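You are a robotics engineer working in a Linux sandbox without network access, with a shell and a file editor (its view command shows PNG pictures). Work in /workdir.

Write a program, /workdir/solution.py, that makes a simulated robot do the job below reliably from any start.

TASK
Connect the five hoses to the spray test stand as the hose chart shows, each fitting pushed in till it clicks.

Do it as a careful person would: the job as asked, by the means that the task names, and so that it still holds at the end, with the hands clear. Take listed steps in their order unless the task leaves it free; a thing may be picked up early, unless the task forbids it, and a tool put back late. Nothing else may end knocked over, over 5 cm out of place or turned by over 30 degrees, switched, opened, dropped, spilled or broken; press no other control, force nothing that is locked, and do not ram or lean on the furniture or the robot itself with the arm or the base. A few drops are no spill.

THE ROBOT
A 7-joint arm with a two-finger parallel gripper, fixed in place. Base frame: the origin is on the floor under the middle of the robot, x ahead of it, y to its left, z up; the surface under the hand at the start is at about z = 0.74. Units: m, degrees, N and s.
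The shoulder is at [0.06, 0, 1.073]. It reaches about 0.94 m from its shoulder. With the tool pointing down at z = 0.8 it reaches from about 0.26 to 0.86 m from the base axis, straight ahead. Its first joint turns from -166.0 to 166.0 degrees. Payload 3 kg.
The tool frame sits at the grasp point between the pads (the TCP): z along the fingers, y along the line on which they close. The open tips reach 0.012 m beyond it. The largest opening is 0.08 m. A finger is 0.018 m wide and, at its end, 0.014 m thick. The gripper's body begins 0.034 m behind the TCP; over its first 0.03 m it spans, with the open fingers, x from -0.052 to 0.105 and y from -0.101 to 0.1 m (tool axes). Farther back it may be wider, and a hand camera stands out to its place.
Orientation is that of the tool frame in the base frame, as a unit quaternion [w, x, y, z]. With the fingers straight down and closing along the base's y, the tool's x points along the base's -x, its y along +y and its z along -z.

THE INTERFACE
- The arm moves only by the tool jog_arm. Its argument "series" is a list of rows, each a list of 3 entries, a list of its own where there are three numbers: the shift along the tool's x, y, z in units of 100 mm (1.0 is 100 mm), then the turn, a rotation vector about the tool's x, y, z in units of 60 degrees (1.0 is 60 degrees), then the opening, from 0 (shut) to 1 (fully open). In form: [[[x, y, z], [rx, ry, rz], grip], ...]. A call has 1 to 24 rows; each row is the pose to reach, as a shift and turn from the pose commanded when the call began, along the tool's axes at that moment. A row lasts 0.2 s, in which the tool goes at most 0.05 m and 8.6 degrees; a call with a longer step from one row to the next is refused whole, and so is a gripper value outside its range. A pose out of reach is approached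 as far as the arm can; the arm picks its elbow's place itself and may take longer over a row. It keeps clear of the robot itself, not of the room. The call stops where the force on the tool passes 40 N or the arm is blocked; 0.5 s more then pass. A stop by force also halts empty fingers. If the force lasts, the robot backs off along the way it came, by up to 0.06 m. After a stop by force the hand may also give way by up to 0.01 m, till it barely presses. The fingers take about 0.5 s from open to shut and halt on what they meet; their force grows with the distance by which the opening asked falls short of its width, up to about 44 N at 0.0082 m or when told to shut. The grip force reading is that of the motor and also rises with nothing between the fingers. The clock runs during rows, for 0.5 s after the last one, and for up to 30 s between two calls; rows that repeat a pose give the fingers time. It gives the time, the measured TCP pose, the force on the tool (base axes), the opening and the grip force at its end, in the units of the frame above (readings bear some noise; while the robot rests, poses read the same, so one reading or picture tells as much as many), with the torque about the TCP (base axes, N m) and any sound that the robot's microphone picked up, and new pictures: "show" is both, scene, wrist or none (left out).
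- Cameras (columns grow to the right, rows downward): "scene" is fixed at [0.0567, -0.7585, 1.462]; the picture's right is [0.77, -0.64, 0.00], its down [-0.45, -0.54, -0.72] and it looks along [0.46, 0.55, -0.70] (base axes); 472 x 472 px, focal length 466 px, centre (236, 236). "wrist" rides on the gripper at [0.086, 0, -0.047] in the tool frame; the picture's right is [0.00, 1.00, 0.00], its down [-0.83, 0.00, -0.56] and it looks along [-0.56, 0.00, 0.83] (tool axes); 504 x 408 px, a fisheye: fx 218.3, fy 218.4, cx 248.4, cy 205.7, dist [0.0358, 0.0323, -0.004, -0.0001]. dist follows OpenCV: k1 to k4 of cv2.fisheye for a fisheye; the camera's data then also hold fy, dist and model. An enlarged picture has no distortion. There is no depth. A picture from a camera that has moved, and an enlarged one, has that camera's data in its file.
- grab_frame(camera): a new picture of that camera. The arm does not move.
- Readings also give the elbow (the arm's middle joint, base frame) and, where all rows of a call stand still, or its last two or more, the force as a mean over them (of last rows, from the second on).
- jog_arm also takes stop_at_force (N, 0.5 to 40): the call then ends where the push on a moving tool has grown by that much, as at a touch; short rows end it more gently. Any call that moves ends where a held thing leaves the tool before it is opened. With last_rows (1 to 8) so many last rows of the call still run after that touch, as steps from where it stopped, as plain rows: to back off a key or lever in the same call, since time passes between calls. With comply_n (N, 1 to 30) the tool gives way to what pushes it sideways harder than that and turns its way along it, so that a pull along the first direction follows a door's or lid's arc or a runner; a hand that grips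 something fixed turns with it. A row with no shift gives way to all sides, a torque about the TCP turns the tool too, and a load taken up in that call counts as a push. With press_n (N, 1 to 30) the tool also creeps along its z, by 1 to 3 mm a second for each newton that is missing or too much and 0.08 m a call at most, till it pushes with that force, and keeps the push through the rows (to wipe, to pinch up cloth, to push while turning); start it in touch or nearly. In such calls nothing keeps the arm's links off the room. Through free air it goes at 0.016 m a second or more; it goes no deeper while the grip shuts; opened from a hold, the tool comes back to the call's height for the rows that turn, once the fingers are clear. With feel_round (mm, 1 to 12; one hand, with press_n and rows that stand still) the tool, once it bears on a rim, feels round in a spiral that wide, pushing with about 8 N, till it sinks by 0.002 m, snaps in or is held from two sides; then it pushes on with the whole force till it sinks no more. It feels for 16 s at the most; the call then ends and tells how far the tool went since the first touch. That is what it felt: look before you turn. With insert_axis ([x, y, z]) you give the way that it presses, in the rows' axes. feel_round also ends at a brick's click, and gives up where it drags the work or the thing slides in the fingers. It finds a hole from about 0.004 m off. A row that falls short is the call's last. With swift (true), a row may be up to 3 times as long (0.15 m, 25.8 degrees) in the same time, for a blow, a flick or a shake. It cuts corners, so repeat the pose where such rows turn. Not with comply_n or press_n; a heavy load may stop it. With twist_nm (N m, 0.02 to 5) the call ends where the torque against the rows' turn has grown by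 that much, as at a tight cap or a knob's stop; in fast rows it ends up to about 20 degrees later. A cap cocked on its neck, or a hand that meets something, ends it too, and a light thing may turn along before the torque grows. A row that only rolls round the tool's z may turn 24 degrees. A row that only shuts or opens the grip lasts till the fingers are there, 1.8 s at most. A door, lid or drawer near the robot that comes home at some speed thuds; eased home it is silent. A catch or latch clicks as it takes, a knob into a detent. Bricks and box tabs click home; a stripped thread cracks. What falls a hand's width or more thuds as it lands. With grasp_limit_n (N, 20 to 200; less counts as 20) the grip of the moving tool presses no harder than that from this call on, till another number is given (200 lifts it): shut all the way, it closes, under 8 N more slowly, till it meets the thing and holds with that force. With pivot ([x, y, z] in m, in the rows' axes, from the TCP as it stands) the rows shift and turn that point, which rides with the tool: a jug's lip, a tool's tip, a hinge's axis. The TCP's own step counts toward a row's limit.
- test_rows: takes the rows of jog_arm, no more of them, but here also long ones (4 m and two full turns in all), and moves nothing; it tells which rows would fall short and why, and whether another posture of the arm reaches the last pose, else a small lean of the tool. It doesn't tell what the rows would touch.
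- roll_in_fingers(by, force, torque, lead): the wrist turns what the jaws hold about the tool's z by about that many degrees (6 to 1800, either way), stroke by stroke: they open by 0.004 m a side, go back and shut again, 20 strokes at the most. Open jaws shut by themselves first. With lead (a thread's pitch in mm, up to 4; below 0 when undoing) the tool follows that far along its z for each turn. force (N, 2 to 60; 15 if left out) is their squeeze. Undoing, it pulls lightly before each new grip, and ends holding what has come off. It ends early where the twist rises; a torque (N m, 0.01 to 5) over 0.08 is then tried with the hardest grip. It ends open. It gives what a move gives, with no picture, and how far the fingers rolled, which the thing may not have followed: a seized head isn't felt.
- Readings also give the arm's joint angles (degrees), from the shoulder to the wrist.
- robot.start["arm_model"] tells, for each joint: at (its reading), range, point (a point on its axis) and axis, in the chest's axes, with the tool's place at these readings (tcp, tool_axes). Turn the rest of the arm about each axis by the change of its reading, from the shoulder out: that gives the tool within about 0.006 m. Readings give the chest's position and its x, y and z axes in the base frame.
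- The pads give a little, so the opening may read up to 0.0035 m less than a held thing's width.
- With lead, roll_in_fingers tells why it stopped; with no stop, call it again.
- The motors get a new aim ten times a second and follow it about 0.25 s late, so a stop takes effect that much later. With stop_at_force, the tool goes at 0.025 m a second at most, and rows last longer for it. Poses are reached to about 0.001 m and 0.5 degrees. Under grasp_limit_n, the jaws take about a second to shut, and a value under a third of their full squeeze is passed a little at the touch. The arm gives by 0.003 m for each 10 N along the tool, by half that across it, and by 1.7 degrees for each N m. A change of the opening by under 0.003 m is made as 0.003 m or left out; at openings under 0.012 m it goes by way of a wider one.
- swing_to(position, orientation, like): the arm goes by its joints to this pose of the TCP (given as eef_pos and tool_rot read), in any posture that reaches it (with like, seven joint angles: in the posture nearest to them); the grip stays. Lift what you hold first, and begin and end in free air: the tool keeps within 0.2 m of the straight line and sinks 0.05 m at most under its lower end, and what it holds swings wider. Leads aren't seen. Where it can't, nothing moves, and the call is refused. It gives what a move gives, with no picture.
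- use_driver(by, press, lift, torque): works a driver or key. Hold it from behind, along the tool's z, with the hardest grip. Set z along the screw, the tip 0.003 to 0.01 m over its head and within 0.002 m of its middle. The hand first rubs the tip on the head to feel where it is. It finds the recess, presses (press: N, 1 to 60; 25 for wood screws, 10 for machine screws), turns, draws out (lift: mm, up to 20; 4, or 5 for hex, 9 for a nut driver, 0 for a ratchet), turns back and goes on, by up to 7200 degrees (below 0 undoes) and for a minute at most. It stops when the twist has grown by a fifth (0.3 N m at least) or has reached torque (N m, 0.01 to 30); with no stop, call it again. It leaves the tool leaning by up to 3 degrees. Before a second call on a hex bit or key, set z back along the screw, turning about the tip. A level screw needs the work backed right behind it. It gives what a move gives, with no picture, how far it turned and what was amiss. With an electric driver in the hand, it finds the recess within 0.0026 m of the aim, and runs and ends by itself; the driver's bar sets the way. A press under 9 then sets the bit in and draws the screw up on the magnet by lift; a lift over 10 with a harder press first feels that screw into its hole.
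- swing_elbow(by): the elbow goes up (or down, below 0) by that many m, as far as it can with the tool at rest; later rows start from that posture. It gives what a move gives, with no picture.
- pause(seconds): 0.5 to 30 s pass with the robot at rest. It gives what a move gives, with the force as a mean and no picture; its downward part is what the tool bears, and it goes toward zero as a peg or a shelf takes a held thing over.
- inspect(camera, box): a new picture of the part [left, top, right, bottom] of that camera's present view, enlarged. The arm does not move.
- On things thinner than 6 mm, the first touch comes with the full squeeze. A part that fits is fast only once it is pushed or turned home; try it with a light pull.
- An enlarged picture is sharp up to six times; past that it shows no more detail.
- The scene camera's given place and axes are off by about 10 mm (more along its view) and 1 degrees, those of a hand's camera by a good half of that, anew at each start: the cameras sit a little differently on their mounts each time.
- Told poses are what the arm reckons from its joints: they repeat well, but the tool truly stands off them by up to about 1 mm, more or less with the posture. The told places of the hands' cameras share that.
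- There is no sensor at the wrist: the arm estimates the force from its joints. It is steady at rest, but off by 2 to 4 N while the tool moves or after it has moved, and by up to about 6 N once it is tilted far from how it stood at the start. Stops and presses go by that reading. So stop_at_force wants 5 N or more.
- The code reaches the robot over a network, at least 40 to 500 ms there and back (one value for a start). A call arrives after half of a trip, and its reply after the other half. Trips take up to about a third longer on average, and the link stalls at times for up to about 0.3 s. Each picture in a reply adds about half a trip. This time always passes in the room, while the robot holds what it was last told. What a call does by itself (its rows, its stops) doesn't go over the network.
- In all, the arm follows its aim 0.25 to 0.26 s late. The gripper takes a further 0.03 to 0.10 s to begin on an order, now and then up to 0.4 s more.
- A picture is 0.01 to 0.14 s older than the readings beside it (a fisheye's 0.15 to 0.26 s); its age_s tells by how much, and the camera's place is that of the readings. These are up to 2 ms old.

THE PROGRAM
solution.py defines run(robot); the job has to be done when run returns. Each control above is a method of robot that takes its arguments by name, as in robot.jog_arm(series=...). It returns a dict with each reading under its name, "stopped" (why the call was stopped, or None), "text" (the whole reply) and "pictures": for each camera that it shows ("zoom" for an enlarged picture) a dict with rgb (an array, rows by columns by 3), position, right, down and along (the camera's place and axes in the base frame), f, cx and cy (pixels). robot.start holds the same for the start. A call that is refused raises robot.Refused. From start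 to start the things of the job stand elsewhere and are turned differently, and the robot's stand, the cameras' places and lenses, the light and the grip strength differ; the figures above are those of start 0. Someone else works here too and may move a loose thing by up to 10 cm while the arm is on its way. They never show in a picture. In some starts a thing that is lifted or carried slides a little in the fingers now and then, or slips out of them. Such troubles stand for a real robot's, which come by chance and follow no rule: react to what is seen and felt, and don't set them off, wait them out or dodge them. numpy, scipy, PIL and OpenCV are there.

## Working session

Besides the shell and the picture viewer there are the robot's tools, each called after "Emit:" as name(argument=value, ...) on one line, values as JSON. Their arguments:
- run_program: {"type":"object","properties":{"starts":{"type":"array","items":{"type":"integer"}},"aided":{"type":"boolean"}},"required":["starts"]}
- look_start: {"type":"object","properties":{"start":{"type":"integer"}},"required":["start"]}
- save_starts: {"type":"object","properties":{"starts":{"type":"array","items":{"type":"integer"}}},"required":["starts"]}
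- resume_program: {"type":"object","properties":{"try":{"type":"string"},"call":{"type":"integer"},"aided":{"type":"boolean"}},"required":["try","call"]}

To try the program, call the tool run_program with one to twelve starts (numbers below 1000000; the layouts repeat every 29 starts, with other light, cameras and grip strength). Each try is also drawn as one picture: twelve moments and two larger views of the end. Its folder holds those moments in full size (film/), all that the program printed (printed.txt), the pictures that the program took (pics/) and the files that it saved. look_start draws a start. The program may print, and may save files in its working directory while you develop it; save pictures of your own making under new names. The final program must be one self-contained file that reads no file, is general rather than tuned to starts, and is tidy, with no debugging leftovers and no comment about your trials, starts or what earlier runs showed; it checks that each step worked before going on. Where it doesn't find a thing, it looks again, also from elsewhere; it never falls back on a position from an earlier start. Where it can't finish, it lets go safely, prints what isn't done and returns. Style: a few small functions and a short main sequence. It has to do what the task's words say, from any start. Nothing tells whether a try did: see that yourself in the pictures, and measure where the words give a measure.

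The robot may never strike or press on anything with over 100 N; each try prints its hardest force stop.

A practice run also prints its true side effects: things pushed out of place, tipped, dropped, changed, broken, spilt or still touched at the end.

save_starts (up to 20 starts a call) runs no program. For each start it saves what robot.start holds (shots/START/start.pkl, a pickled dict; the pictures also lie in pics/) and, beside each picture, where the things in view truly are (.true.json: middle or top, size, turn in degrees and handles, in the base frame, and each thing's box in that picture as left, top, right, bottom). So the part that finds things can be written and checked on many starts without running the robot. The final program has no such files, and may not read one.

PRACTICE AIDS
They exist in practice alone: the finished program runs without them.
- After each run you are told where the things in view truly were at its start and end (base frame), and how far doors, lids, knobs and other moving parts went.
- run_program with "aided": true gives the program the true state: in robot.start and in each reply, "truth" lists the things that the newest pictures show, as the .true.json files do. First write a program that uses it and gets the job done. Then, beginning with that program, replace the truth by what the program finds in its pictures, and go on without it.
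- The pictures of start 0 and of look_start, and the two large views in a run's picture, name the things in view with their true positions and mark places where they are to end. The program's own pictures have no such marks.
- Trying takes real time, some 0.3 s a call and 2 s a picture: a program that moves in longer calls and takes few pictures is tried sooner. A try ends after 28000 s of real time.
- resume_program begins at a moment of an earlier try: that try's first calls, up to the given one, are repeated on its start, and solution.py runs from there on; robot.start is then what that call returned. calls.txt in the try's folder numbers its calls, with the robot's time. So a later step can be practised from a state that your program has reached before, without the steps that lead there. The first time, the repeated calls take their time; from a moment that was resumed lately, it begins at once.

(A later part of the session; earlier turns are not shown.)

```bash
cd /workdir; cat src/50_plan.py src/55_survey.py
```

```text
# ---------------------------------------------------------------- planning grips and ways

def points_of(*ranges):
    """All points made of these x, y and z, given in mm."""
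    return np.array(list(itertools.product(*ranges))) / 1000


FINGER = np.vstack([points_of(np.linspace(-9, 9, 5), np.linspace(0, 14, 4), [12]),
                    points_of([-9, 0, 9], [0, 8, 16], [4]), points_of([-9, 9], [0, 10, 20], [-10, -22])])
HAND = np.vstack([points_of([-20, 0, 20], np.linspace(-101, 101, 25), [-34]),
                  points_of([-32, 32], np.linspace(-101, 101, 15), [-50, -75]),
                  points_of([-52], [-16, 0, 16], [-46, -85]), points_of([75, 86, 97, 107], range(-21, 22, 7), [-47])])
BODY = 0.031


def hand_is_clear(heights, pose, opening):
    finger = FINGER + (0, opening / 2, 0)
    points = pose.position + np.vstack([finger, finger * (1, -1, 1), HAND]) @ pose.axes.T
    return (points[:, 2] > map_value(heights, points)).all()


def low_pose(point, heading, tilt):
    """The hand over a point, with its fingertips just above the table."""
    lowest = 0.012 * np.cos(np.radians(tilt)) + 0.009 * np.sin(np.radians(abs(tilt)))
    return Pose(np.array([point[0], point[1], lowest + TIP_GAP]), heading, tilt)


def can_come_down(arm, layout, pose, opening):
    return arm.reaches(pose) and arm.reaches(pose.shifted(up(0.04))) and hand_is_clear(layout.heights, pose, opening)


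def hose_place(fitting, behind):
    """The point so far behind a fitting's tip, and the heading toward the tip there."""
    if behind < FITTING_LENGTH:
        return fitting.point(behind), fitting.heading
    index = np.clip(round((behind - FITTING_LENGTH) / HOSE_STEP), 2, len(fitting.hose) - 3)
    return fitting.hose[index], heading_of(fitting.hose[index - 2] - fitting.hose[index + 2])


@dataclass
class Hold:
    """A grip on a fitting or on its hose, so far behind the tip. If flipped, the hand's camera is on the tip's side."""
    fitting: Fitting
    behind: float = BODY
    tilt: float = 0.0
    flipped: bool = False
    skew: float = 0.0

    @property
    def on_fitting(self):
        return self.behind < FITTING_LENGTH

    @property
    def thickness(self):
        return 2 * (FITTING_RADIUS if self.on_fitting else HOSE_RADIUS)

    @property
    def opening(self):
        skew = np.radians(abs(self.skew))
        return (self.thickness + 0.009) / np.cos(skew) + 0.018 * np.tan(skew)

    @property
    def pose(self):
        point, heading = hose_place(self.fitting, self.behind)
        return low_pose(point, heading + self.skew + 180 * self.flipped, self.tilt)

    def laid_at(self, tip, heading):
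        """The hand's pose when the held end lies straight on the table, with this tip and heading."""
        return low_pose(tip - self.behind * direction(heading), heading + 180 * self.flipped, self.tilt)

    def overstretch(self, pose):
        """By how much the hose is too short to reach from its plugged end to the hand."""
        if not self.fitting.tethered:
            return 0.0
        span = pose.position - 0.03 * direction(pose.heading + 180 * self.flipped) - self.fitting.mate.point(0.065)
        return max(length(span) + 0.1 + self.behind - self.fitting.whole_length, 0.0)


def body_hold(fitting, tilt):
    """The hold for plugging a fitting in; leaning fingers take it farther back."""
    return Hold(fitting, BODY + 0.00016 * tilt, tilt)


def at_port(port, depth, tilt, roll):
    """The pose that holds a fitting, taken with this tilt, with its tip so deep in a port."""
    held = body_hold(None, tilt).laid_at(np.zeros(3), 0).position - up(FITTING_RADIUS)
    return Pose(PORTS[port] + (depth, 0, 0) + turn("x", roll) @ held, 0.0, tilt, roll)


def port_leans(arm, layout, port):
    """The tilts and rolls with which the hand can push a fitting home in a port, the most upright first."""
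    leans = sorted(itertools.product(range(0, 29, 2), range(-20, 21, 4)), key=lambda lean: lean[0] + 1.2 * abs(lean[1]))
    solid = np.where(layout.heights > PORT_HEIGHT + 0.005, layout.heights, 0)
    return [lean for lean in leans if arm.reaches(at_port(port, NIPPLE + 0.012, *lean))
            and hand_is_clear(solid, at_port(port, NIPPLE + 0.001, *lean), FITTING_OPENING)]


def side_of(port):
    """1 for the left port of a hose, -1 for its right one."""
    return 1 if any(port == left for _, left, _ in CHART) else -1


def plan_plug(arm, layout, fitting, port):
    """The tilt and roll with which a fitting can be taken from where it lies to a port, or None.

    A hose that is plugged in at its other end has to bend into a plain bow on the way, with no curl.
    """
    for tilt, roll in port_leans(arm, layout, port) if fitting.fit > 0.65 else ():
        pose = body_hold(fitting, tilt).pose
        curls = fitting.tethered and side_of(port) * arm.unwound(pose) < -90
        if not curls and can_come_down(arm, layout, pose, FITTING_OPENING):
            return tilt, roll


def plan_way(arm, layout, hold, start, goal):
    """A pose by way of which the hand gets from start to goal low, clear of the stand and without tugging."""
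    def cost(via):
        poses = arm.between(start, via, 0.015) + arm.between(via, goal, 0.015)
        blocked = any(not arm.reaches(p) or not hand_is_clear(layout.heights, p, 0.016) for p in poses)
        return via.position[2] + 0.001 * len(poses) + 10 * max(map(hold.overstretch, poses)) + 10 * blocked

    poses, options = [start] + arm.between(start, goal, 0.01), []
    for part, turned, out, z in itertools.product((0, 0.5, 1), (0, 0.5, 1), (0, 0.05), (0.07, 0.10, 0.13)):
        place, lean = (poses[round(share * (len(poses) - 1))] for share in (part, turned))
        options.append(replace(lean, position=place.at_height(z).position - (out, 0, 0)))
    via = min(options, key=cost)
    if cost(via) > 10:
        raise Trouble("no clear way was found")
    return via


def free_holds(arm, layout, fitting, chance):
    """The holds on a hose's half at this fitting for which the hand has room, with their costs, the best first."""
    options = []
    behinds = [BODY] * bool(fitting.fit > 0.65) + list(np.arange(0.06, fitting.whole_length / 2 + 0.005, 0.01))
    for behind, tilt, flipped, skew in itertools.product(behinds, (0, 10, -10), (False, True), (0, -15, 15, -30, 30)):
        hold = Hold(fitting, behind, tilt, flipped, skew)
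        if not (hold.on_fitting and skew) and not (flipped and 0 < hose_place(fitting, behind)[1] < 135):
            options.append((behind + 0.00008 * skew ** 2 + 0.004 * abs(tilt) + 0.02 * flipped + chance(), hold))
    options.sort(key=lambda option: option[0])
    return (option for option in options if can_come_down(arm, layout, option[1].pose, option[1].opening))


def parking_lanes(layout, fitting):
    """Straight lanes for a loose hose outside the work area, as (cost, tip, heading), the best first.

    The long hoses go along the table's front edge, the others to the left of the stand.
    """
    size, room, lanes = fitting.whole_length, layout.room_beside(fitting), []
    if size > 0.5:
        options = [(x - TABLE_FRONT + abs(y + 0.65) / 4, (x, y, 0), -90)
                   for x, y, _ in points_of(range(-305, -240, 10), range(-750, -500, 25), [0])]
    else:
        options = [(TABLE_LEFT - y + 0.003 * heading, (TABLE_FRONT + 0.04, y, 0) + size * direction(heading), heading)
                   for y, heading in itertools.product(np.arange(-0.05, 0.33, 0.02), (0, 15, 30))]
    for cost, tip, heading in options:
        rooms = map_value(room, tip - np.arange(0, size, 0.01)[:, None] * direction(heading))
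        if tip[1] < TABLE_LEFT - 0.05:
            lanes.append((0.2 * cost + 4 * (0.055 - rooms[:6]).clip(0).max() + 4 * (0.05 - rooms).clip(0).mean(),
                          np.array(tip), heading))
    return sorted(lanes, key=lambda lane: lane[0])


def resting_places(layout, fitting):
    """Places for a half plugged hose's loose end where it stays put, as (cost, tip, heading), the best first."""
    room, side, places = layout.room_beside(fitting), -side_of(fitting.mate.port), []
    for swing, share in itertools.product(range(-20, 81, 5), (0.76, 0.82, 0.88)):
        tip = PORTS[fitting.mate.port] * (1, 1, 0) + share * fitting.whole_length * direction(side * (180 - swing))
        heading = side * (180 - swing * (3.6 - 2.5 * share))
        body = tip - BODY * direction(heading)
        if TABLE_FRONT + 0.05 < body[0] < -0.11:
            places.append((0.3 * abs(body[0] + 0.16) + 6 * max(0.045 - map_value(room, body), 0)
                           + 2 * max(0.03 - length(tip - fitting.tip), 0), tip, heading))
    return sorted(places, key=lambda place: place[0])


Shift = namedtuple("Shift", "cost hold goal")
Rake = namedtuple("Rake", "cost hold start end")


def plan_shift(arm, layout, fitting, chance):
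    """The best way to take a hose by this end and lay it where it is out of the way and easy to grip, or None."""
    places = (resting_places if fitting.tethered else parking_lanes)(layout, fitting)
    places = sorted(((cost + chance(), *place) for cost, *place in places), key=lambda place: place[0])
    covered = 1 - layout.seen.share(fitting.colour, fitting.hose).min()
    for (cost, hold), (place_cost, tip, heading) in itertools.product(
            itertools.islice(free_holds(arm, layout, fitting, chance), 12), places):
        goal = hold.laid_at(tip, heading)
        regrip = body_hold(None, 0).laid_at(tip, heading)
        if (abs(arm.unwound(goal) - arm.unwound(hold.pose)) < 225 and arm.reaches(regrip)
                and can_come_down(arm, layout, goal.shifted(up(0.01)), 0.016)):
            return Shift(cost + place_cost + 0.2 * covered, hold, goal)


def plan_rake(arm, layout, fitting, chance):
    """The best way to draw a hose away from the stand with shut fingers, or None."""
    room, options = layout.room_beside(fitting), []
    for behind, gap, tilt in itertools.product(
            np.arange(0.06, fitting.whole_length / 2 + 0.005, 0.01), (0.015, 0.021, 0.029), (10, 15, 0, 25)):
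        point, heading = hose_place(fitting, behind)
        if point[0] > -0.11 and point[2] < 0.01 and 35 < abs(heading) < 145:
            start, end = low_pose(point + (gap, 0, 0), 0, tilt), low_pose((-0.115, point[1]), 0, tilt)
            swept = (map_value(room, np.linspace(point, end.position - (0.035, 0, 0), 12)) < 0.012).mean()
            options.append(Rake(behind + 0.4 * swept + gap + chance(), Hold(fitting, behind), start, end))
    options.sort(key=lambda rake: rake.cost)
    return next((rake for rake in options if can_come_down(arm, layout, rake.start, 0) and arm.reaches(rake.end)), None)


# ---------------------------------------------------------------- looking

def box_round(centre, *half_sizes):
    return centre + np.array(list(itertools.product((-1, 1), repeat=3))) * half_sizes


def locate_stand(arm):
    """Find the stand roughly in the scene picture, and then better from above with the hand's camera."""
    picture = arm.robot.start["pictures"]["scene"]
    for _ in range(3):
        arm.frame, _ = search_stand(View(picture))
        arm.swing(camera_at((-0.15, PORTS[5, 1] + 0.05, 0.42), 0, -10))
        above = View(arm.robot.grab_frame(camera="wrist")["pictures"]["wrist"])
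        for guess in (arm.frame, None):
            frame, score = search_stand(above, guess)
            if score > 0.62:
                arm.frame = frame
                return
        picture = arm.robot.grab_frame(camera="scene")["pictures"]["scene"]
    raise Trouble("the stand was not found")


def look_at_ports(arm):
    """Pictures of the ports from several sides."""
    pictures = []
    for y, heading, tilt, distance in ((-0.56, -10, 24, 0.22), (-0.50, -38, 5, 0.24), (-0.44, 25, 5, 0.24),
                                       (-0.28, 0, 0, 0.22), (-0.14, -30, 0, 0.24), (-0.09, 30, 0, 0.24)):
        target = np.array([0, y, PORT_HEIGHT])
        elevation = np.radians(46 - tilt)
        pose = camera_at(target - distance * (direction(heading) * np.cos(elevation) - up(np.sin(elevation))),
                         heading, tilt)
        (arm.move if pictures else arm.swing)(pose)
        arm.rest()
        pictures.append(arm.look(box_round(target, 0.0, 0.11, 0.02)).picture)
    return pictures


def look_at_table(arm, aside=0.0):
    rise(arm)
    arm.swing(camera_at((-0.16, -0.25 + aside, 0.52), 0, -25))
    arm.rest()
    return Map([arm.look(box_round((x, y, 0), x + 0.38, half_width, 0))
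                for x, y, half_width in ((-0.11, 0.16, 0.24), (-0.17, -0.64, 0.22), (-0.17, -0.25, 0.2))])


def look_closely(arm, pose):
    """Go over a pose, and map what lies round it."""
    arm.swing(arm.within_reach(pose.at_height(CLEAR_HEIGHT)))
    arm.rest()
    return Map([arm.look(box_round(pose.position * (1, 1, 0), 0.07, 0.07, 0))])


def feel_table(arm):
    """The table's height in the base frame, felt with shut fingers at a bare spot."""
    room = cv2.distanceTransform(np.uint8(height_map(look_at_table(arm), []) == 0), cv2.DIST_L2, 5)
    spots = [low_pose(p, 0, 0) for p in points_of(range(-270, -70, 20), range(-700, 100, 20))]
    spot = max((s for s in spots if arm.reaches(s) and arm.reaches(s.at_height(CLEAR_HEIGHT))),
               key=lambda s: min(map_value(room, s.position), 60) - 20 * abs(s.position[1] - PORTS[5, 1]))
    arm.swing(spot.at_height(CLEAR_HEIGHT))
    arm.opening = 0.0
    arm.move(spot.shifted(up(0.02)))
    if not arm.travel(spot.shifted(up(-0.012)), step=0.0015, stop_at_force=6):
        raise Trouble("the table was not felt")
    return arm.frame.origin[2] + arm.position[2] - (spot.position[2] - TIP_GAP)


def survey(arm):
    """Place the stand and the hand's camera well enough to hit the ports."""
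    locate_stand(arm)
    pictures = look_at_ports(arm)
    arm.frame, arm.mount, _ = fit_ports(pictures, arm.frame, arm.mount, 0.02)
    arm.frame, arm.mount, holes = fit_ports(pictures, arm.frame, arm.mount, 0.006)
    if holes < 10:
        raise Trouble("too few ports were seen")
    arm.frame, arm.mount, _ = fit_ports(pictures, arm.frame, arm.mount, 0.006, table=feel_table(arm))
```

```bash
cd /workdir; cat src/60_act.py src/70_main.py dev/log.py
```

```text
# ---------------------------------------------------------------- handling hoses

def rise(arm):
    """Straight up out of the hoses, and on to a height from which the arm can swing."""
    for z in (0.08, CLEAR_HEIGHT):
        if arm.position[2] < z - 0.005:
            arm.move(arm.within_reach(arm.pose.at_height(z)))


def come_down(arm, pose, opening):
    """Lower the fingers to a pose, the last stretch slowly and stopping at a touch."""
    arm.opening = opening
    arm.move(pose.shifted(up(0.04)))
    arm.move(pose.shifted(up(0.017)), step=0.012)
    arm.travel(pose, step=0.0025, stop_at_force=6)
    if arm.position[2] > pose.position[2] + 0.0022:
        raise Trouble("something lies under the fingers")
    arm.settle(pose)


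def close_on(arm, hold):
    arm.grip(0.0, grasp_limit_n=200 if hold.on_fitting else 25)
    check_hold(arm, hold)


def check_hold(arm, hold):
    if not hold.thickness - 0.0035 < arm.width < hold.thickness + 0.002:
        raise Trouble(f"the fingers stand {arm.width * 1000:.0f} mm apart")


def onto_hose(arm, hold, pose):
    """A pose that was planned at a place of a hose, moved to where a close look shows that hose."""
    near, (point, heading) = look_closely(arm, pose), hose_place(hold.fitting, hold.behind)
    shifts = np.arange(-0.007, 0.0071, 0.0005)[:, None] * direction(heading + 90)
    patch = points_of((-6, -3, 0, 3, 6), np.linspace(-3, 3, 7), [0]) @ turn("z", heading).T
    shares = near.share(hold.fitting.colour, point + shifts[:, None] + patch).mean(1) - 10 * length(shifts)
    if shares.max() < 0.5:
        raise Trouble("the hose is no longer where it was")
    return pose.shifted(shifts[shares.argmax()])


def onto_fitting(arm, hold):
    """The pose of a hold on a fitting, after a close look at that fitting."""
    found = fit_fitting(look_closely(arm, hold.pose), hold.fitting.colour, hold.fitting.point(0.032))
    if found.fit < 0.65 or length(found.tip - hold.fitting.tip) > 0.008:
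        raise Trouble("the fitting is no longer where it was")
    return replace(hold, fitting=found).pose


def take(arm, hold):
    come_down(arm, onto_fitting(arm, hold) if hold.on_fitting else onto_hose(arm, hold, hold.pose), hold.opening)
    close_on(arm, hold)
    arm.move(arm.pose.shifted(up(0.03)), step=0.02, stop_at_force=14)


def carry(arm, layout, hold, goal):
    """Take what the fingers hold to goal by a low way, stopping if the hose catches or pulls taut."""
    arm.move(plan_way(arm, layout, hold, arm.pose, goal), goal, step=0.02, stop_at_force=14)
    check_hold(arm, hold)


def peeling_arc(hold, pose, slack):
    """Poses from this one up and back along the hose, till all of it hangs in the air."""
    tail, back = hold.fitting.whole_length - hold.behind, -direction(pose.heading + 180 * hold.flipped)
    droop = max(1.14 * tail - 0.17, 0.45 * tail)
    arc = [pose.shifted(slack * z * z / tail * back).at_height(max(z, pose.position[2])) for z in np.linspace(0, droop, 5)]
    return arc + [arc[-1].shifted(up(0.06))]


def carry_hanging(arm, hold, goal):
    """Peel a loose hose off the table, carry it over the others and draw it out straight behind goal."""
    for arc in (peeling_arc(hold, arm.pose, 0.5)[1:], peeling_arc(hold, goal, 1.0)[::-1]):
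        poses = [pose for start, end in zip((arm.pose, *arc), arc) for pose in arm.between(start, end, 0.025)]
        arm.move(*map(arm.within_reach, poses))
        check_hold(arm, hold)


def set_down(arm, pose):
    """Lower what the fingers hold, and open them so wide that a bent hose cannot wedge between them."""
    arm.travel(pose.shifted(up(0.002)), step=0.005, stop_at_force=8)
    arm.grip(0.04)


def lay_down(arm, layout, hold, goal):
    if hold.fitting.tethered:
        carry(arm, layout, hold, goal.shifted(up(0.035)))
    else:
        carry_hanging(arm, hold, goal.shifted(up(0.02)))
    set_down(arm, goal)


def rake_out(arm, rake):
    come_down(arm, onto_hose(arm, rake.hold, rake.start), 0.0)
    arm.move(rake.end, step=0.005, stop_at_force=12)
    arm.move(arm.pose.shifted((0.004, 0, 0.015)))


def shift_hose(arm, layout, shift):
    take(arm, shift.hold)
    lay_down(arm, layout, shift.hold, shift.goal)


def depth_in(arm, port, lean):
    return arm.position[0] - at_port(port, 0.0, *lean).position[0]


def nudge(arm, shift):
    """A small move from where the hand is told to be; tells whether something clicked."""
    arm.jog([shift @ arm.axes])
    return "snap" in str(arm.reading.get("heard"))


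def push_home(arm, port, lean):
    """Push the held fitting into the port before it, giving way to side forces; tells whether it clicked."""
    idle, felt = arm.force, False
    arm.travel(at_port(port, 0.005, *lean), step=0.002, stop_at_force=9)
    clicked = "snap" in str(arm.reading.get("heard"))
    for _ in range(24):
        force = arm.force - idle
        if clicked or -force[0] > 33 or arm.width < FITTING_RADIUS:
            break
        if -force[0] > 12 and depth_in(arm, port, lean) < 0.0045 and not felt:
            nudge(arm, force * (1, 0, 0) / ARM_STIFFNESS)
            arm.jog(np.zeros((4, 3)), press_n=9, feel_round=6, insert_axis=arm.axes[0].tolist())
            felt, clicked = True, "snap" in str(arm.reading.get("heard"))
        else:
            clicked = nudge(arm, np.r_[0.0015 if -force[0] < 24 else 0.001, np.clip(force[1:] / 8000, -0.0008, 0.0008)])
    if clicked:
        nudge(arm, np.array([0.001, 0, 0]))
    nudge(arm, np.array([min(arm.force[0] - idle[0] + 2, 0) / ARM_STIFFNESS, 0, 0]))
    return clicked


def pull_out(arm, layout, hold):
    """Draw the held fitting back from a port, and lay it on the table."""
    arm.move(arm.pose.shifted((-0.025, 0, 0)), step=0.0015, stop_at_force=36)
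    check_hold(arm, hold)
    arm.move(arm.pose.shifted(up(0.03)), step=0.02, stop_at_force=14)
    for _, tip, heading in (resting_places if hold.fitting.tethered else parking_lanes)(layout, hold.fitting):
        if can_come_down(arm, layout, hold.laid_at(tip, heading).shifted(up(0.01)), 0.016):
            return lay_down(arm, layout, hold, hold.laid_at(tip, heading))
    raise Trouble("there is no room to lay a hose down")


def plug(arm, layout, fitting, port, lean):
    """Push a fitting home. A hose's first end comes from the left, so that the other end is left lying there."""
    hold, before = body_hold(fitting, lean[0]), at_port(port, -0.01, *lean)
    take(arm, hold)
    if not fitting.tethered:
        carry_hanging(arm, hold, Pose(PORTS[port] + (-0.13, 0.04, 0.045), -85, lean[0]))
    carry(arm, layout, hold, before.shifted(up(0.032)))
    arm.move(before, step=0.005, stop_at_force=10)
    arm.settle(before)
    check_hold(arm, hold)
    if not push_home(arm, port, lean):
        check_hold(arm, hold)
        pull_out(arm, layout, hold)
        raise Trouble("the fitting did not click")
    arm.grip(FITTING_OPENING)
    arm.move(arm.pose.shifted((-0.006, 0, 0.035)), step=0.015)


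def unplug(arm, layout, fitting):
    leans = port_leans(arm, layout, fitting.port)
    if not leans:
        raise Trouble("a port cannot be got at")
    hold, pose = body_hold(fitting, leans[0][0]), at_port(fitting.port, fitting.tip[0], *leans[0])
    arm.swing(arm.within_reach(pose.shifted((-0.04, 0, 0)).at_height(CLEAR_HEIGHT)))
    come_down(arm, pose, FITTING_OPENING)
    close_on(arm, hold)
    pull_out(arm, layout, hold)


def let_go(arm):
    """After a setback: lower what the fingers still hold, clear of the stand, open them and rise."""
    if arm.opening == 0 and arm.width > 0.002:
        back = arm.pose.shifted((min(-0.06 - arm.position[0], 0), 0, 0))
        arm.travel(back, step=0.005, stop_at_force=10)
        set_down(arm, low_pose(arm.position, back.heading, back.tilt))
    elif arm.opening == 0:
        arm.grip(FITTING_OPENING)
    rise(arm)


# ---------------------------------------------------------------- the job

RANDOM = np.random.default_rng(0)


def misplaced(layout, clicked):
    """A fitting that sticks in a port but is not home or does not belong there, or None."""
    for colour, *ports in CHART[::-1]:
        for port, partner in (ports, ports[::-1]):
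            fitting = layout.plugged.get(port)
            if not fitting:
                continue
            other = layout.plugged.get(partner)
            wrong_mate = fitting.mate is not other and (fitting.tethered or (other and other.colour == colour))
            if fitting.colour != colour or wrong_mate or port not in clicked or fitting.tip[0] < NIPPLE - 0.0032:
                return fitting


def in_the_way(fitting, left_port):
    """Whether a loose hose reaches into the area that is needed for plugging in at this port."""
    points = np.vstack([fitting.hose, fitting.tip, fitting.mate.tip])
    return ((points[:, 0] > -0.215) & (points[:, 1] < PORTS[left_port, 1] + 0.25)).any()


def rearrange(arm, layout, ends, chance):
    """Shift a hose by one of these ends, or else rake one out from the stand; tells whether either could be done."""
    shifts = [shift for end in ends if (shift := plan_shift(arm, layout, end, chance))]
    rakes = [] if shifts else [rake for end in ends if (rake := plan_rake(arm, layout, end, chance))]
    if shifts:
        shift_hose(arm, layout, min(shifts, key=lambda shift: shift.cost))
    elif rakes:
        rake_out(arm, min(rakes, key=lambda rake: rake.cost))
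    return bool(shifts or rakes)


def next_step(arm, layout, hose, setbacks):
    """Clear the way for a hose of the chart, or plug one of its ends in and tell the port."""
    def chance():
        return RANDOM.uniform(0, 0.002 + 0.03 * setbacks)

    colour, left, right = hose
    loose = [end for end in layout.loose if not end.tethered]
    blocking = [end for end in loose if in_the_way(end, left)]
    port = left if right in layout.plugged else right
    ends = ([layout.plugged[begun].mate for begun in (left, right) if begun in layout.plugged]
            or [end for end in blocking if end.colour == colour] or [end for end in loose if end.colour == colour])
    ends.sort(key=lambda end: (-round((end.tip + end.mate.tip)[0], 3), end.tip[1]))
    alone = any(set(blocking) <= {end, end.mate} for end in ends)
    if not alone and setbacks % 6 < 4 and rearrange(arm, layout, blocking, chance):
        return None
    for end in ends if setbacks % 6 != 3 else ():
        lean = plan_plug(arm, layout, end, port)
        if lean:
            plug(arm, layout, end, port, lean)
            return port
    if not (rearrange(arm, layout, ends, chance) or rearrange(arm, layout, loose, chance)):
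        raise Trouble(f"the {colour} hose cannot be got at")


def connect_hoses(arm, clicked):
    """Look and take one step, over and over, till a look shows every port filled as the chart asks."""
    setbacks = idle_steps = 0
    for _ in range(120):
        try:
            layout = Layout(look_at_table(arm, aside=(0, 0.05, -0.05)[setbacks // 2 % 3]), clicked)
            clicked &= set(layout.plugged)
            wrong, to_do = misplaced(layout, clicked), [hose for hose in CHART if not clicked.issuperset(hose[1:])]
            if wrong:
                clicked.discard(wrong.port)
                unplug(arm, layout, wrong)
            elif not to_do or idle_steps > 30:
                return
            elif (port := next_step(arm, layout, to_do[0], setbacks + max(idle_steps - 12, 0))) is not None:
                clicked.add(port)
                idle_steps = -1
            setbacks = 0
        except Trouble as trouble:
            print("Setback:", trouble)
            recover(arm)
            setbacks += 1
        idle_steps += 1


def recover(arm):
    for _ in range(2):
        try:
            return let_go(arm)
        except Trouble:
            arm.grip(max(arm.opening, FITTING_OPENING))


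def run(robot):
    arm, clicked = Arm(robot), set()
    for _ in range(3):
        try:
            survey(arm)
            connect_hoses(arm, clicked)
            break
        except Trouble as trouble:
            print("Setback:", trouble)
    recover(arm)
    missing = [name for port, name in enumerate(PORT_NAMES) if port not in clicked]
    print("Not connected: " + ", ".join(missing) if missing else "All five hoses are connected.")

# ---- development logging (not part of the final program)
import pickle, builtins, os
np.set_printoptions(precision=4, suppress=True, linewidth=200)
_LOG = open('log.txt', 'w'); _S = {'n': 0, 'arm': None, 'calls': 0}
def _log(*a):
    t = _S['arm'].reading['clock'] if _S['arm'] else 0
    builtins.print('%4d %5.0f' % (_S['calls'], t), *a, file=_LOG, flush=True)
def print(*a): _log('PRINT', *a)
def _d(x):
    if isinstance(x, Fitting): return '%s(%d,%d,h%d,f%.2f)' % (x.colour, x.tip[0]*1e3, x.tip[1]*1e3, x.heading, x.fit)
    if isinstance(x, Pose): return 'P(%.1f,%.1f,%.1f|%d,%d,%d)' % (*x.position*1e3, x.heading, x.tilt, x.roll)
    if isinstance(x, Hold): return '%s s%d t%d%s k%d' % (_d(x.fitting), x.behind*1e3, x.tilt, 'F' * x.flipped, x.skew)
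    if isinstance(x, Shift): return '%s c%.2f -> %s' % (_d(x.hold), x.cost, _d(x.goal))
    if isinstance(x, Rake): return '%s %s %s' % (_d(x.hold), _d(x.start), _d(x.end))
    if isinstance(x, (Arm, Layout, np.ndarray, Map)): return ''
    if isinstance(x, float): return '%.3f' % x
    return str(x)
def _wrap(name, before=True, after=None):
    if name not in globals(): return
    f = globals()[name]
    def g(*a, **k):
        if before: _log(name, *filter(None, map(_d, a)))
        r = f(*a, **k)
        if after: after(r, *a)
        return r
    globals()[name] = g
class _Spy:
    def __init__(s, r): s._r = r; s.start = r.start; s.Refused = r.Refused
    def __getattr__(s, n):
        def call(**k):
            _S['calls'] += 1
            r = getattr(s._r, n)(**k)
            if r.get('stopped') or r.get('heard') not in (None, 'snap'):
                a = _S['arm']; old = a.reading; a.reading = r
                if 'eef_pos' in r: _log('    ', n, _d(a.pose), 'F', a.force.round(0), 'w%.1f' % (a.width*1e3), str(r.get('stopped')).replace('stopped in ', '').replace('the force on the tool ', '')[:50], r.get('heard') or '')
                a.reading = old
            return r
        return call
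_init = Arm.__init__
def _arm_init(self, robot): _init(self, _Spy(robot)); _S['arm'] = self
Arm.__init__ = _arm_init
_map = Map.__init__
def _map_init(self, views):
    _map(self, views); a = _S['arm']; _S['n'] += 1; self.n = _S['n']
    pickle.dump(dict(frame=(a.frame.origin, a.frame.yaw), mount=a.mount, tiles=[v.picture for v in views], call=_S['calls']), open('%s%03d.pkl' % ('map' if len(views) > 1 else 'near', _S['n']), 'wb'))
Map.__init__ = _map_init
_lay = Layout.__init__
def _lay_init(self, seen, *a):
    _lay(self, seen, *a)
    _log('LAYOUT', seen.n, 'plugged', ' '.join('%d%s%.1f' % (p, f.colour[0], f.tip[0]*1e3) for p, f in self.plugged.items()), 'loose', ' '.join('%s(%d,%d,%d)' % (f.colour[0] if f.fit else '?', f.tip[0]*1e3, f.tip[1]*1e3, f.heading) for f in self.loose))
Layout.__init__ = _lay_init
for _n in ('plug', 'rake_out', 'shift_hose', 'pull_out', 'unplug'): _wrap(_n)
_wrap('survey', False, lambda r, a: _log('survey', a.frame.origin, '%.2f' % a.frame.yaw, a.mount))
_wrap('feel_table', False, lambda r, a: _log('table %.4f' % r, 'seen %.4f' % a.frame.origin[2]))
#_wrap('close_on', False, lambda r, a, *k: _log('     closed w%.1f' % (a.width*1e3), _d(a.pose)))
_wrap('enter_port', False, lambda r, a, p, l: _log('     entered %.1f' % (depth_in(a, p, l)*1e3), (a.position - at_port(p, 0, *l).position)[1:]*1e3, a.reading['joint angles']))
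_wrap('nudge', False, lambda r, a, s: _S.setdefault('f', []).append('%d' % -a.force[0]))
_wrap('push_home', False, lambda r, a, p, l: _log('     home %s %.1f' % (r, depth_in(a, p, l)*1e3), ((a.position - at_port(p, 0, *l).position)[1:]*1e3).round(1), ' '.join(_S.pop('f', [])), a.force.round(0), 'j6 %d' % a.reading['joint angles'][5]))
def _truth(r, a, hold):
    if 'truth' in a.robot.start and a.position[2] > 0.12:
        t = a.robot.grab_frame(camera='scene')['truth']
        t = t['things'] if isinstance(t, dict) else t
        _log('     hang', _d(a.pose), 'w%.1f' % (a.width*1e3), [((a.frame.from_base(np.array(x['centre']))*1e3).round().astype(int).tolist(), x.get('tilt')) for x in t if x['name'] == hold.fitting.colour + ' hose fitting'])
_wrap('check_hold', False, _truth)
```

```bash
cd /workdir; cat src/30_stand.py src/40_map.py; cat dev/show.py dev/t_plan.py dev/lib.py dev/ed.py
```

```text
# ---------------------------------------------------------------- finding the stand

def stand_pattern():
    """Points on the stand's upper faces and on the table before it, with their colours."""
    points, colours = [], []
    for x, y in itertools.product((-0.02, 0.023, 0.042, 0.055, 0.083), np.arange(-0.68, 0.06, 0.0225)):
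        tops = [part[4:] for part in PARTS + LABELS if part[0] < x < part[1] and part[2] < y < part[3]]
        top, colour = max(tops, default=(0.0, WOOD))
        if top != PARTS[0][4] or not -0.65 < y < 0.02 or x < 0.03:
            points.append((x, y, top))
            colours.append(colour)
    return np.array(points), np.array(colours, np.float32)


def pattern_match(view, image, poses):
    """How well the stand's colours correlate with the picture, for poses (x, y, yaw) of its middle."""
    points, colours = stand_pattern()
    points = points - PORTS[5] * (1, 1, 0)
    cos, sin = np.cos(np.radians(poses[:, 2:])), np.sin(np.radians(poses[:, 2:]))
    placed = np.stack(np.broadcast_arrays(poses[:, :1] + cos * points[:, 0] - sin * points[:, 1],
                                          poses[:, 1:2] + sin * points[:, 0] + cos * points[:, 1],
                                          TABLE_GUESS + points[:, 2]), -1)
    seen, wanted = view.sample(placed, image), opponent(colours)
    seen, wanted = seen - seen.mean(1, keepdims=True), wanted - wanted.mean(0)
    return (seen * wanted).sum((1, 2)) / np.sqrt((seen ** 2).sum((1, 2)) * (wanted ** 2).sum() + 1e-6)


def opponent(rgb):
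    """Lightness and two strengthened colour differences."""
    return np.sqrt(rgb) @ np.array([[0.33, 1.0, 1.0], [0.33, -1.0, 0.5], [0.33, 0.0, -1.5]], np.float32)


def search_stand(view, guess=None):
    """The frame in which the stand fits the picture best, and that fit (up to 1)."""
    image = opponent(view.rgb.astype(np.float32))
    if guess is None:
        places = grid(np.arange(-1, 1, 0.02), np.arange(-1, 1, 0.02), TABLE_GUESS).reshape(-1, 3)
        places = places[view.shows(places, 40) & (np.abs(np.hypot(*places.T[:2]) - 0.68) < 0.25)]
        poses = np.array([(*p[:2], heading_of(p) + a) for p in places for a in range(-72, 73, 4)])
    else:
        poses = np.array([(*guess.to_base(PORTS[5])[:2], guess.yaw)])
    for blur, step in ((3, 0.0), (2, 0.012), (1.5, 0.006), (1, 0.003), (1, 0.0015)):
        steps = np.array(list(itertools.product(range(-2, 3) if step else [0], repeat=3))) * step * (1, 1, 160)
        poses = (poses[:, None] + steps).reshape(-1, 3)
        smooth = cv2.GaussianBlur(image, None, blur)
        scores = np.concatenate([pattern_match(view, smooth, poses[i:i + 2000]) for i in range(0, len(poses), 2000)])
        poses = poses[np.argsort(-scores)[:8 if step else 40]]
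    x, y, yaw = poses[0]
    return Frame(np.array([x, y, TABLE_GUESS]) - turn("z", yaw) @ (PORTS[5] * (1, 1, 0)), yaw), scores.max()


def find_hole(view, port, reach):
    """The middle of a port's hole, looked for in the ports' plane within reach of port, or None."""
    pixel, rim = 0.0002, 25
    offsets = np.arange(-round(reach / pixel) - rim, round(reach / pixel) + rim + 1) * pixel
    patch = view.sample(port + grid(offsets, offsets, 0.0)[..., ::-1]).astype(np.float32).mean(2)
    radius = np.hypot(*np.mgrid[-rim:rim + 1, -rim:rim + 1]) * pixel
    hole = np.select([radius < 0.0035, radius < 0.0042], [0.0, 1.5], 0.9).astype(np.float32)
    match = cv2.matchTemplate(patch, hole, cv2.TM_CCOEFF_NORMED)
    i, j = np.unravel_index(match.argmax(), match.shape)
    if match[i, j] < 0.72 or min(i, j) == 0 or max(i, j) == len(match) - 1:
        return None
    return port + (0, offsets[j + rim] + pixel * peak_shift(match[i, j - 1:j + 2]),
                   offsets[i + rim] + pixel * peak_shift(match[i - 1:i + 2, j]))


def peak_shift(three):
    return (three[2] - three[0]) / (2 * (2 * three[1] - three[0] - three[2]) + 1e-9)


def fit_ports(pictures, frame, mount, reach, table=None):
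    """The stand's frame and the hand camera's mount that put the ports where the pictures show holes."""
    sights = []
    for picture in pictures:
        view = View(picture, frame, mount)
        for port in PORTS[view.shows(PORTS, 25)]:
            hole = find_hole(view, port, reach)
            if hole is not None:
                sights.append((picture, port, view.project(hole)))

    def misfit(x):
        placed = Frame(x[:3], np.degrees(x[3]))
        pixels = [View(picture, placed, x[4:]).project(port) - pixel for picture, port, pixel in sights]
        return np.concatenate(pixels + [x[4:7] / 0.01, x[7:] / 0.02, [(x[2] - table) / 0.0001 if table else (x[2] - TABLE_GUESS) / 0.01]])

    fit = optimize.least_squares(misfit, np.r_[frame.origin, np.radians(frame.yaw), mount], loss="soft_l1", x_scale=1e-3)
    good = np.hypot(*fit.fun[:-7].reshape(-1, 2).T) < 2.5
    return Frame(fit.x[:3], np.degrees(fit.x[3])), fit.x[4:], int(good.sum())


# ---------------------------------------------------------------- finding fittings and hoses

MAP_CORNER, MAP_CELL, MAP_SIZE, MAP_HEIGHT = np.array([-0.40, -0.95]), 0.001, (600, 1380), 0.004
MAP_POINTS = grid(*(MAP_CORNER[k] + MAP_CELL * np.arange(MAP_SIZE[k]) for k in (0, 1)), MAP_HEIGHT)
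BESIDE_STAND = (MAP_POINTS[..., 0] < 0.003) | (MAP_POINTS[..., 1] > 0.075)
HOSE_STEP = 0.005


def map_value(image, points):
    """What an image over the map's cells holds under these points."""
    cells = ((points[..., :2] - MAP_CORNER) / MAP_CELL).reshape(-1, 2).T
    return ndimage.map_coordinates(image, cells, order=1, mode="nearest").reshape(points.shape[:-1])


def colour_layers(view):
    """For each pixel, its shares of the known tints."""
    table = MAP_POINTS[50::5, :-50:5]
    wood = np.median(view.sample(table)[view.shows(table) & BESIDE_STAND[50::5, :-50:5]], axis=0)
    logs = np.log((view.rgb + 10.0) / (wood + 10))
    distance = np.square((logs[..., :2] - logs[..., 1:])[..., None, :] - list(TINTS.values())).sum(-1)
    shares = np.exp((distance.min(-1, keepdims=True) - distance) / 0.08)
    return (shares / shares.sum(-1, keepdims=True)).astype(np.float32)


class Map:
    """The table's colours, as seen in pictures that were all taken from one place."""

    def __init__(self, views):
        self.eye = views[0].position
        layers = np.zeros((*MAP_SIZE, len(TINTS)), np.float32)
        for view in views:
            shown = view.shows(MAP_POINTS, 2)
            layers[shown] = view.sample(MAP_POINTS, colour_layers(view))[shown]
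        self.layers = {name: np.ascontiguousarray(layers[..., index]) for name, index in LAYER.items()}

    def along_sight(self, points, z):
        """Where the lines of sight through these points pass the height z."""
        return self.eye + (points - self.eye) * ((self.eye[2] - z) / (self.eye[2] - points[..., 2]))[..., None]

    def share(self, colour, points):
        return map_value(self.layers[colour], self.along_sight(points, MAP_HEIGHT))


@dataclass(eq=False)
class Fitting:
    colour: str
    tip: np.ndarray
    heading: float
    fit: float
    port: int = None
    mate: "Fitting" = None
    hose: np.ndarray = None

    def point(self, behind_tip):
        return self.tip - behind_tip * direction(self.heading)

    @property
    def whole_length(self):
        return HOSE_LENGTH[self.colour] + 2 * FITTING_LENGTH

    @property
    def tethered(self):
        return self.mate.port is not None


def fitting_pattern():
    """Points (from the tip) on a fitting's top and beside it, with the weights of its colour and of grey there."""
    rows = []
    for front, rear, radius, sides, colour, grey in (
            (2, 12, 2.7, (-1, 1), 0, 0.5), (14, 21, 7, (-5, -2.5, 0, 2.5, 5), -0.5, 1),
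            (23, 38, 7.5, (-6, -3, 0, 3, 6), 1, 0), (40, 43, 5, (-3, 0, 3), 1, 0), (46, 52, 3, (-1, 1), 0.5, 0),
            (14, 38, 0, (-9, 9), -0.5, 0), (44, 52, 0, (-6.5, 6.5), -0.5, 0), (4, 11, 0, (-5.5, 5.5), -0.3, -0.3)):
        for back, side in itertools.product(np.arange(front, rear + 0.1, 1.5), sides):
            rows.append((-back / 1000, side / 1000, np.sqrt(max(radius ** 2 - side ** 2, 0)) / 1000, colour, grey))
    rows = np.array(rows)
    return rows[:, :3], rows[:, 3:] / rows[:, 3:].clip(0).sum()


FITTING_POINTS, FITTING_WEIGHTS = fitting_pattern()


def fitting_match(seen, colour, tips, headings):
    """How well fittings with these tips and headings agree with the map (up to 1)."""
    points = tips[:, None] + FITTING_POINTS @ turn("z", headings).transpose(0, 2, 1)
    return seen.share(colour, points) @ FITTING_WEIGHTS[:, 0] + seen.share("grey", points) @ FITTING_WEIGHTS[:, 1]


def fit_fitting(seen, colour, middle):
    """The lying fitting that agrees best with the map, with its coloured body about this middle."""
    poses = np.array([(*middle[:2], heading) for heading in range(0, 360, 15)], float)
    for step in (0.002, 0.001, 0.0004):
        steps = np.array(list(itertools.product(range(-2, 3), repeat=3))) * step * (1, 1, 1500)
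        poses = (poses[:, None] + steps[:: 5 if step == 0.002 else 1]).reshape(-1, 3)
        tips = np.c_[poses[:, :2], np.full(len(poses), FITTING_RADIUS)] + 0.032 * direction(poses[:, 2])
        scores = fitting_match(seen, colour, tips, poses[:, 2])
        best = np.argsort(-scores)[:2]
        poses = poses[best]
    return Fitting(colour, tips[best[0]], wrap(poses[0, 2]), scores[best[0]])


def loose_fittings(seen, colour, plugged=()):
    """The fittings of this colour that lie on the table, the clearest first."""
    thick = cv2.GaussianBlur(seen.layers[colour], None, 4)
    peaks = (thick > 0.64) & (thick == ndimage.maximum_filter(thick, 11)) & BESIDE_STAND
    middles = MAP_POINTS[peaks][np.argsort(-thick[peaks])][:20]
    taken, found = [seen.along_sight(fitting.point(0.03), FITTING_RADIUS) for fitting in plugged], []
    for fitting in sorted((fit_fitting(seen, colour, middle) for middle in middles), key=lambda f: -f.fit):
        if fitting.fit > 0.58 and all(length(fitting.point(0.03) - other) > 0.012 for other in taken):
            taken.append(fitting.point(0.03))
            found.append(fitting)
    return found


def plugged_fitting(seen, port, expected):
    """The fitting that sticks in this port, or None."""
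    tips = PORTS[port] + grid(np.arange(0.002, 0.0175, 0.0005), np.arange(-0.002, 0.0021, 0.001), 0.0).reshape(-1, 3)
    scores = {colour: fitting_match(seen, colour, tips, np.zeros(len(tips))) for colour in HOSE_LENGTH}
    colour = max(scores, key=lambda name: scores[name].max())
    if scores[colour].max() > (0.35 if expected else 0.55):
        return Fitting(colour, tips[scores[colour].argmax()], 0.0, scores[colour].max(), port)


def follow_hose(seen, start, others):
    """Smooth lines of a fitting's colour: for each fitting that one leads to, its cost and its points.

    Under None is the best line of the hose's length, wherever it ends.
    """
    covered = sum(seen.layers[colour] for colour in HOSE_LENGTH if colour != start.colour)
    own = cv2.GaussianBlur(seen.layers[start.colour], None, 2)
    unlike = 1 - np.maximum(np.minimum(own / 0.78, 1), 0.6 * cv2.GaussianBlur(covered, None, 1))
    rears = {other: seen.along_sight(other.point(FITTING_LENGTH), MAP_HEIGHT) for other in [start] + others}
    lines, headings, costs = rears.pop(start)[None, None], np.array([start.heading + 180]), np.zeros(1)
    bends, steps, best = np.array([0, -3, 3, -7, 7, -13, 13, -22, 22]), HOSE_LENGTH[start.colour] / HOSE_STEP, {}
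    for step in range(1, int(steps * 1.2)):
        headings = (headings[:, None] + bends).ravel()
        points = np.repeat(lines[:, -1], len(bends), 0) + HOSE_STEP * direction(headings)
        costs = (costs[:, None] + (bends / 20) ** 2).ravel() + 2 * map_value(unlike, points)
        order = np.argsort(costs)[:900]
        cells = np.round(np.c_[points[order, :2] / 0.0015, headings[order] / 7])
        keep = order[np.sort(np.unique(cells, axis=0, return_index=True)[1])[:250]]
        lines = np.concatenate([lines[keep // len(bends)], points[keep, None]], 1)
        headings, costs = headings[keep], costs[keep]
        if step == int(steps):
            best[None] = (costs[0] + 25, lines[0])
        for other, rear in rears.items():
            totals = (costs + (length(lines[:, -1] - rear) / 0.004) ** 2 + (wrap(headings - other.heading) / 25) ** 2
                      + min(((step - steps) / 4) ** 2, 15))
            if totals.min() < best.get(other, (80,))[0]:
                best[other] = (totals.min(), lines[totals.argmin()])
    return best


def as_charted(one, other):
    return bool(other) and any({one.port, other.port} == set(hose[1:]) for hose in CHART)


def pair_up(seen, fittings):
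    """Give each of these fittings, all of one colour, its hose and the mate at that hose's other end."""
    routes = {one: follow_hose(seen, one, [other for other in fittings if other is not one]) for one in fittings}
    costs = {}
    for order in itertools.permutations(fittings + [None] * (len(fittings) % 2)):
        pairs = frozenset(frozenset(pair) for pair in zip(order[::2], order[1::2]))
        costs[pairs] = sum(routes[one].get(other, (80,))[0] - 20 * as_charted(one, other) for pair in pairs
                           for one, other in itertools.permutations(pair) if one)
    for pair in min(costs, key=costs.get):
        for one, other in itertools.permutations(pair):
            if one:
                one.mate, one.hose = other, routes[one].get(other, routes[one][None])[1]


def unseen_mate(fitting):
    """A stand-in for the fitting at a hose's other end, which is only good for pulling that end out."""
    heading = heading_of(fitting.hose[-1] - fitting.hose[-4])
    fitting.mate = Fitting(fitting.colour, fitting.hose[-1] + FITTING_LENGTH * direction(heading), heading, 0.0,
                           mate=fitting, hose=fitting.hose[::-1])
    return fitting.mate


def lift_hose(seen, fitting):
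    """Place a fitting's hose at its true height: it is so stiff that the ports hold it up."""
    ends = [PORT_HEIGHT if end.port is not None else HOSE_RADIUS for end in (fitting, fitting.mate)]
    fitting.hose = seen.along_sight(fitting.hose, np.interp(np.linspace(0, 1, len(fitting.hose)), (0.15, 0.85), ends))


def draw_line(image, points, radius, value):
    cells = np.round((np.array(points)[:, :2] - MAP_CORNER) / MAP_CELL)[:, ::-1].astype(np.int32)
    cv2.polylines(image, [cells], False, float(value), round(2 * radius / MAP_CELL))


def height_map(seen, fittings):
    """How high things stand over each cell of the map, widened by a margin."""
    heights = np.float32(2 * HOSE_RADIUS) * (BESIDE_STAND & (sum(seen.layers[name] for name in HOSE_LENGTH) > 0.5))
    lines = [((f.tip, f.point(NIPPLE)), HOSE_RADIUS) for f in fittings]
    lines += [((f.point(0.02), f.point(0.035)), FITTING_RADIUS) for f in fittings]
    lines += [(pair, HOSE_RADIUS) for f in fittings if f.port is not None for pair in zip(f.hose, f.hose[1:])]
    for points, radius in sorted(lines, key=lambda line: line[0][0][2] + line[1]):
        draw_line(heights, points, radius, points[0][2] + radius)
    for x0, x1, y0, y1, top, *_ in PARTS + [(0, 0.008, y - 0.011, y + 0.011, 0.047) for y in PORTS[:, 1]]:
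        (i0, j0), (i1, j1) = np.round(([(x0, y0), (x1, y1)] - MAP_CORNER) / MAP_CELL).astype(int)
        heights[i0:i1 + 1, j0:j1 + 1] = np.maximum(heights[i0:i1 + 1, j0:j1 + 1], top)
    return cv2.dilate(heights, cv2.getStructuringElement(cv2.MORPH_ELLIPSE, (5, 5)))


class Layout:
    """What a look from above tells: the fittings in the ports, the loose ones, their hoses and all heights."""

    def __init__(self, seen, clicked=()):
        found = (plugged_fitting(seen, port, port in clicked) for port in range(len(PORTS)))
        self.plugged = {fitting.port: fitting for fitting in found if fitting}
        self.loose = []
        for colour in HOSE_LENGTH:
            plugged = [fitting for fitting in self.plugged.values() if fitting.colour == colour]
            missing = 2 * sum(hose[0] == colour for hose in CHART) - len(plugged)
            loose = loose_fittings(seen, colour, plugged)[:max(missing, 0)]
            pair_up(seen, plugged + loose)
            self.loose += loose + [unseen_mate(fitting) for fitting in plugged + loose if not fitting.mate]
        fittings = self.loose + list(self.plugged.values())
        for fitting in fittings:
            lift_hose(seen, fitting)
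        self.seen, self.heights = seen, height_map(seen, fittings)

    def room_beside(self, fitting):
        """For each cell of the map, the distance to the nearest thing other than this fitting's hose."""
        free = np.uint8(self.heights == 0)
        draw_line(free, fitting.hose, 0.007, 1)
        for end in (fitting, fitting.mate):
            draw_line(free, (end.tip, end.point(0.038)), 0.012, 1)
        return cv2.distanceTransform(free, cv2.DIST_L2, 5) * MAP_CELL
# usage: python dev/show.py run n1 n2 ... -> tmp/a.png, maps with traced hoses and robot circles
exec(open('/workdir/dev/lib.py').read())
def render(path, scale=0.8):
    d=pickle.load(open(path,'rb')); arm,seen,im=load(d)
    lay=Layout(seen); im=im.copy()
    base=arm.frame.from_base(np.zeros(3))
    for r in (0.35,0.41,0.78): cv2.circle(im,tuple(int(v) for v in px(base)),int(r*1000),(255,255,255),1)
    for f in lay.loose+list(lay.plugged.values()):
        cv2.polylines(im,[px(f.hose)],False,(0,0,0),1)
        cv2.line(im,tuple(int(v) for v in px(f.tip)),tuple(int(v) for v in px(f.point(0.045))),(255,0,255),1)
    out=np.ascontiguousarray(crop(im)); cv2.putText(out,path[-22:-4]+' c%d'%d['call'],(5,18),0,0.55,(255,255,255),1)
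    return cv2.resize(out,None,fx=scale,fy=scale,interpolation=cv2.INTER_AREA)
if __name__=='__main__':
    ims=[render('/workdir/runs/%s/map%03d.pkl'%(sys.argv[1],int(n))) for n in sys.argv[2:]]
    if len(ims)%2 and len(ims)>1: ims.append(ims[0]*0)
    im=ims[0] if len(ims)==1 else np.vstack([np.hstack(ims[i:i+2]) for i in range(0,len(ims),2)])
    cv2.imwrite('/workdir/tmp/a.png',im[...,::-1])
exec(open('/workdir/dev/lib.py').read())
L=open('/workdir/dev/log.py').read(); exec(L[L.index('def _d(x)'):L.index('def _wrap')])
def shift_hose(arm,layout,s): print('   shift',_d(s))
def rake_out(arm,r): print('   rake',_d(r))
def plug(arm,layout,e,p,l): print('   plug',_d(e),p,l)
for f in sys.argv[1:]:
    d=pickle.load(open(f,'rb')); arm,seen,im=load(d); t=time.time(); lay=Layout(seen); t1=time.time()
    print(f,len(lay.loose),list(lay.plugged),[ (p,port_leans(arm,lay,p)[:1]) for p in (0,1,2,3,8,9)])
    t2=time.time()
    todo=[h for h in CHART if not set(lay.plugged).issuperset(h[1:])]
    try: next_step(arm,lay,todo[0],0)
    except Trouble as e: print('   ',e)
    print('   %.1f %.1f s'%(t1-t,time.time()-t2))
import pickle,glob,time,sys
exec(''.join(open(f).read() for f in sorted(glob.glob('/workdir/src/*.py'))))
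np.set_printoptions(precision=3,suppress=True,linewidth=200)
class FakeRobot: start={'width':0.08,'pictures':{}}
def load(d):
    arm=Arm(FakeRobot()); arm.frame=Frame(*d['frame']); arm.mount=d['mount']
    V=[View(t,arm.frame,arm.mount) for t in ([d['tiles'][k] for k in (0,2,1)] if 'truth' in d else d['tiles'])]
    im=np.zeros((*MAP_SIZE,3),np.uint8)
    for v in V: s=v.shows(MAP_POINTS,2); im[s]=v.sample(MAP_POINTS)[s]
    return arm,Map(V),im
def px(p): return np.round((np.array(p)[...,:2]-MAP_CORNER)/MAP_CELL)[...,::-1].astype(np.int32)
def draw_hand(im,pose,opening,col,body=True):
    for s in (1,-1):
        q=np.array([[-9,0,12],[9,0,12],[9,14,12],[-9,14,12]])/1e3+(0,opening/2,0)
        cv2.polylines(im,[px(pose.position+(q*(1,s,1))@pose.axes.T)],True,col,1)
    q=np.array([[0,0,0],[0.04,0,0]]); cv2.polylines(im,[px(pose.position+q@pose.axes.T)],False,col,1)
def crop(im): return im[440:70:-1,1130:130:-1]
def sub(path, old, new):
    path='/workdir/'+path
    s=open(path).read(); assert s.count(old)==1,(path,old,s.count(old)); open(path,'w').write(s.replace(old,new))
def between(path,a,b):
    s=open('/workdir/'+path).read(); i=s.index(a); return s[i:s.index(b,i)]
```

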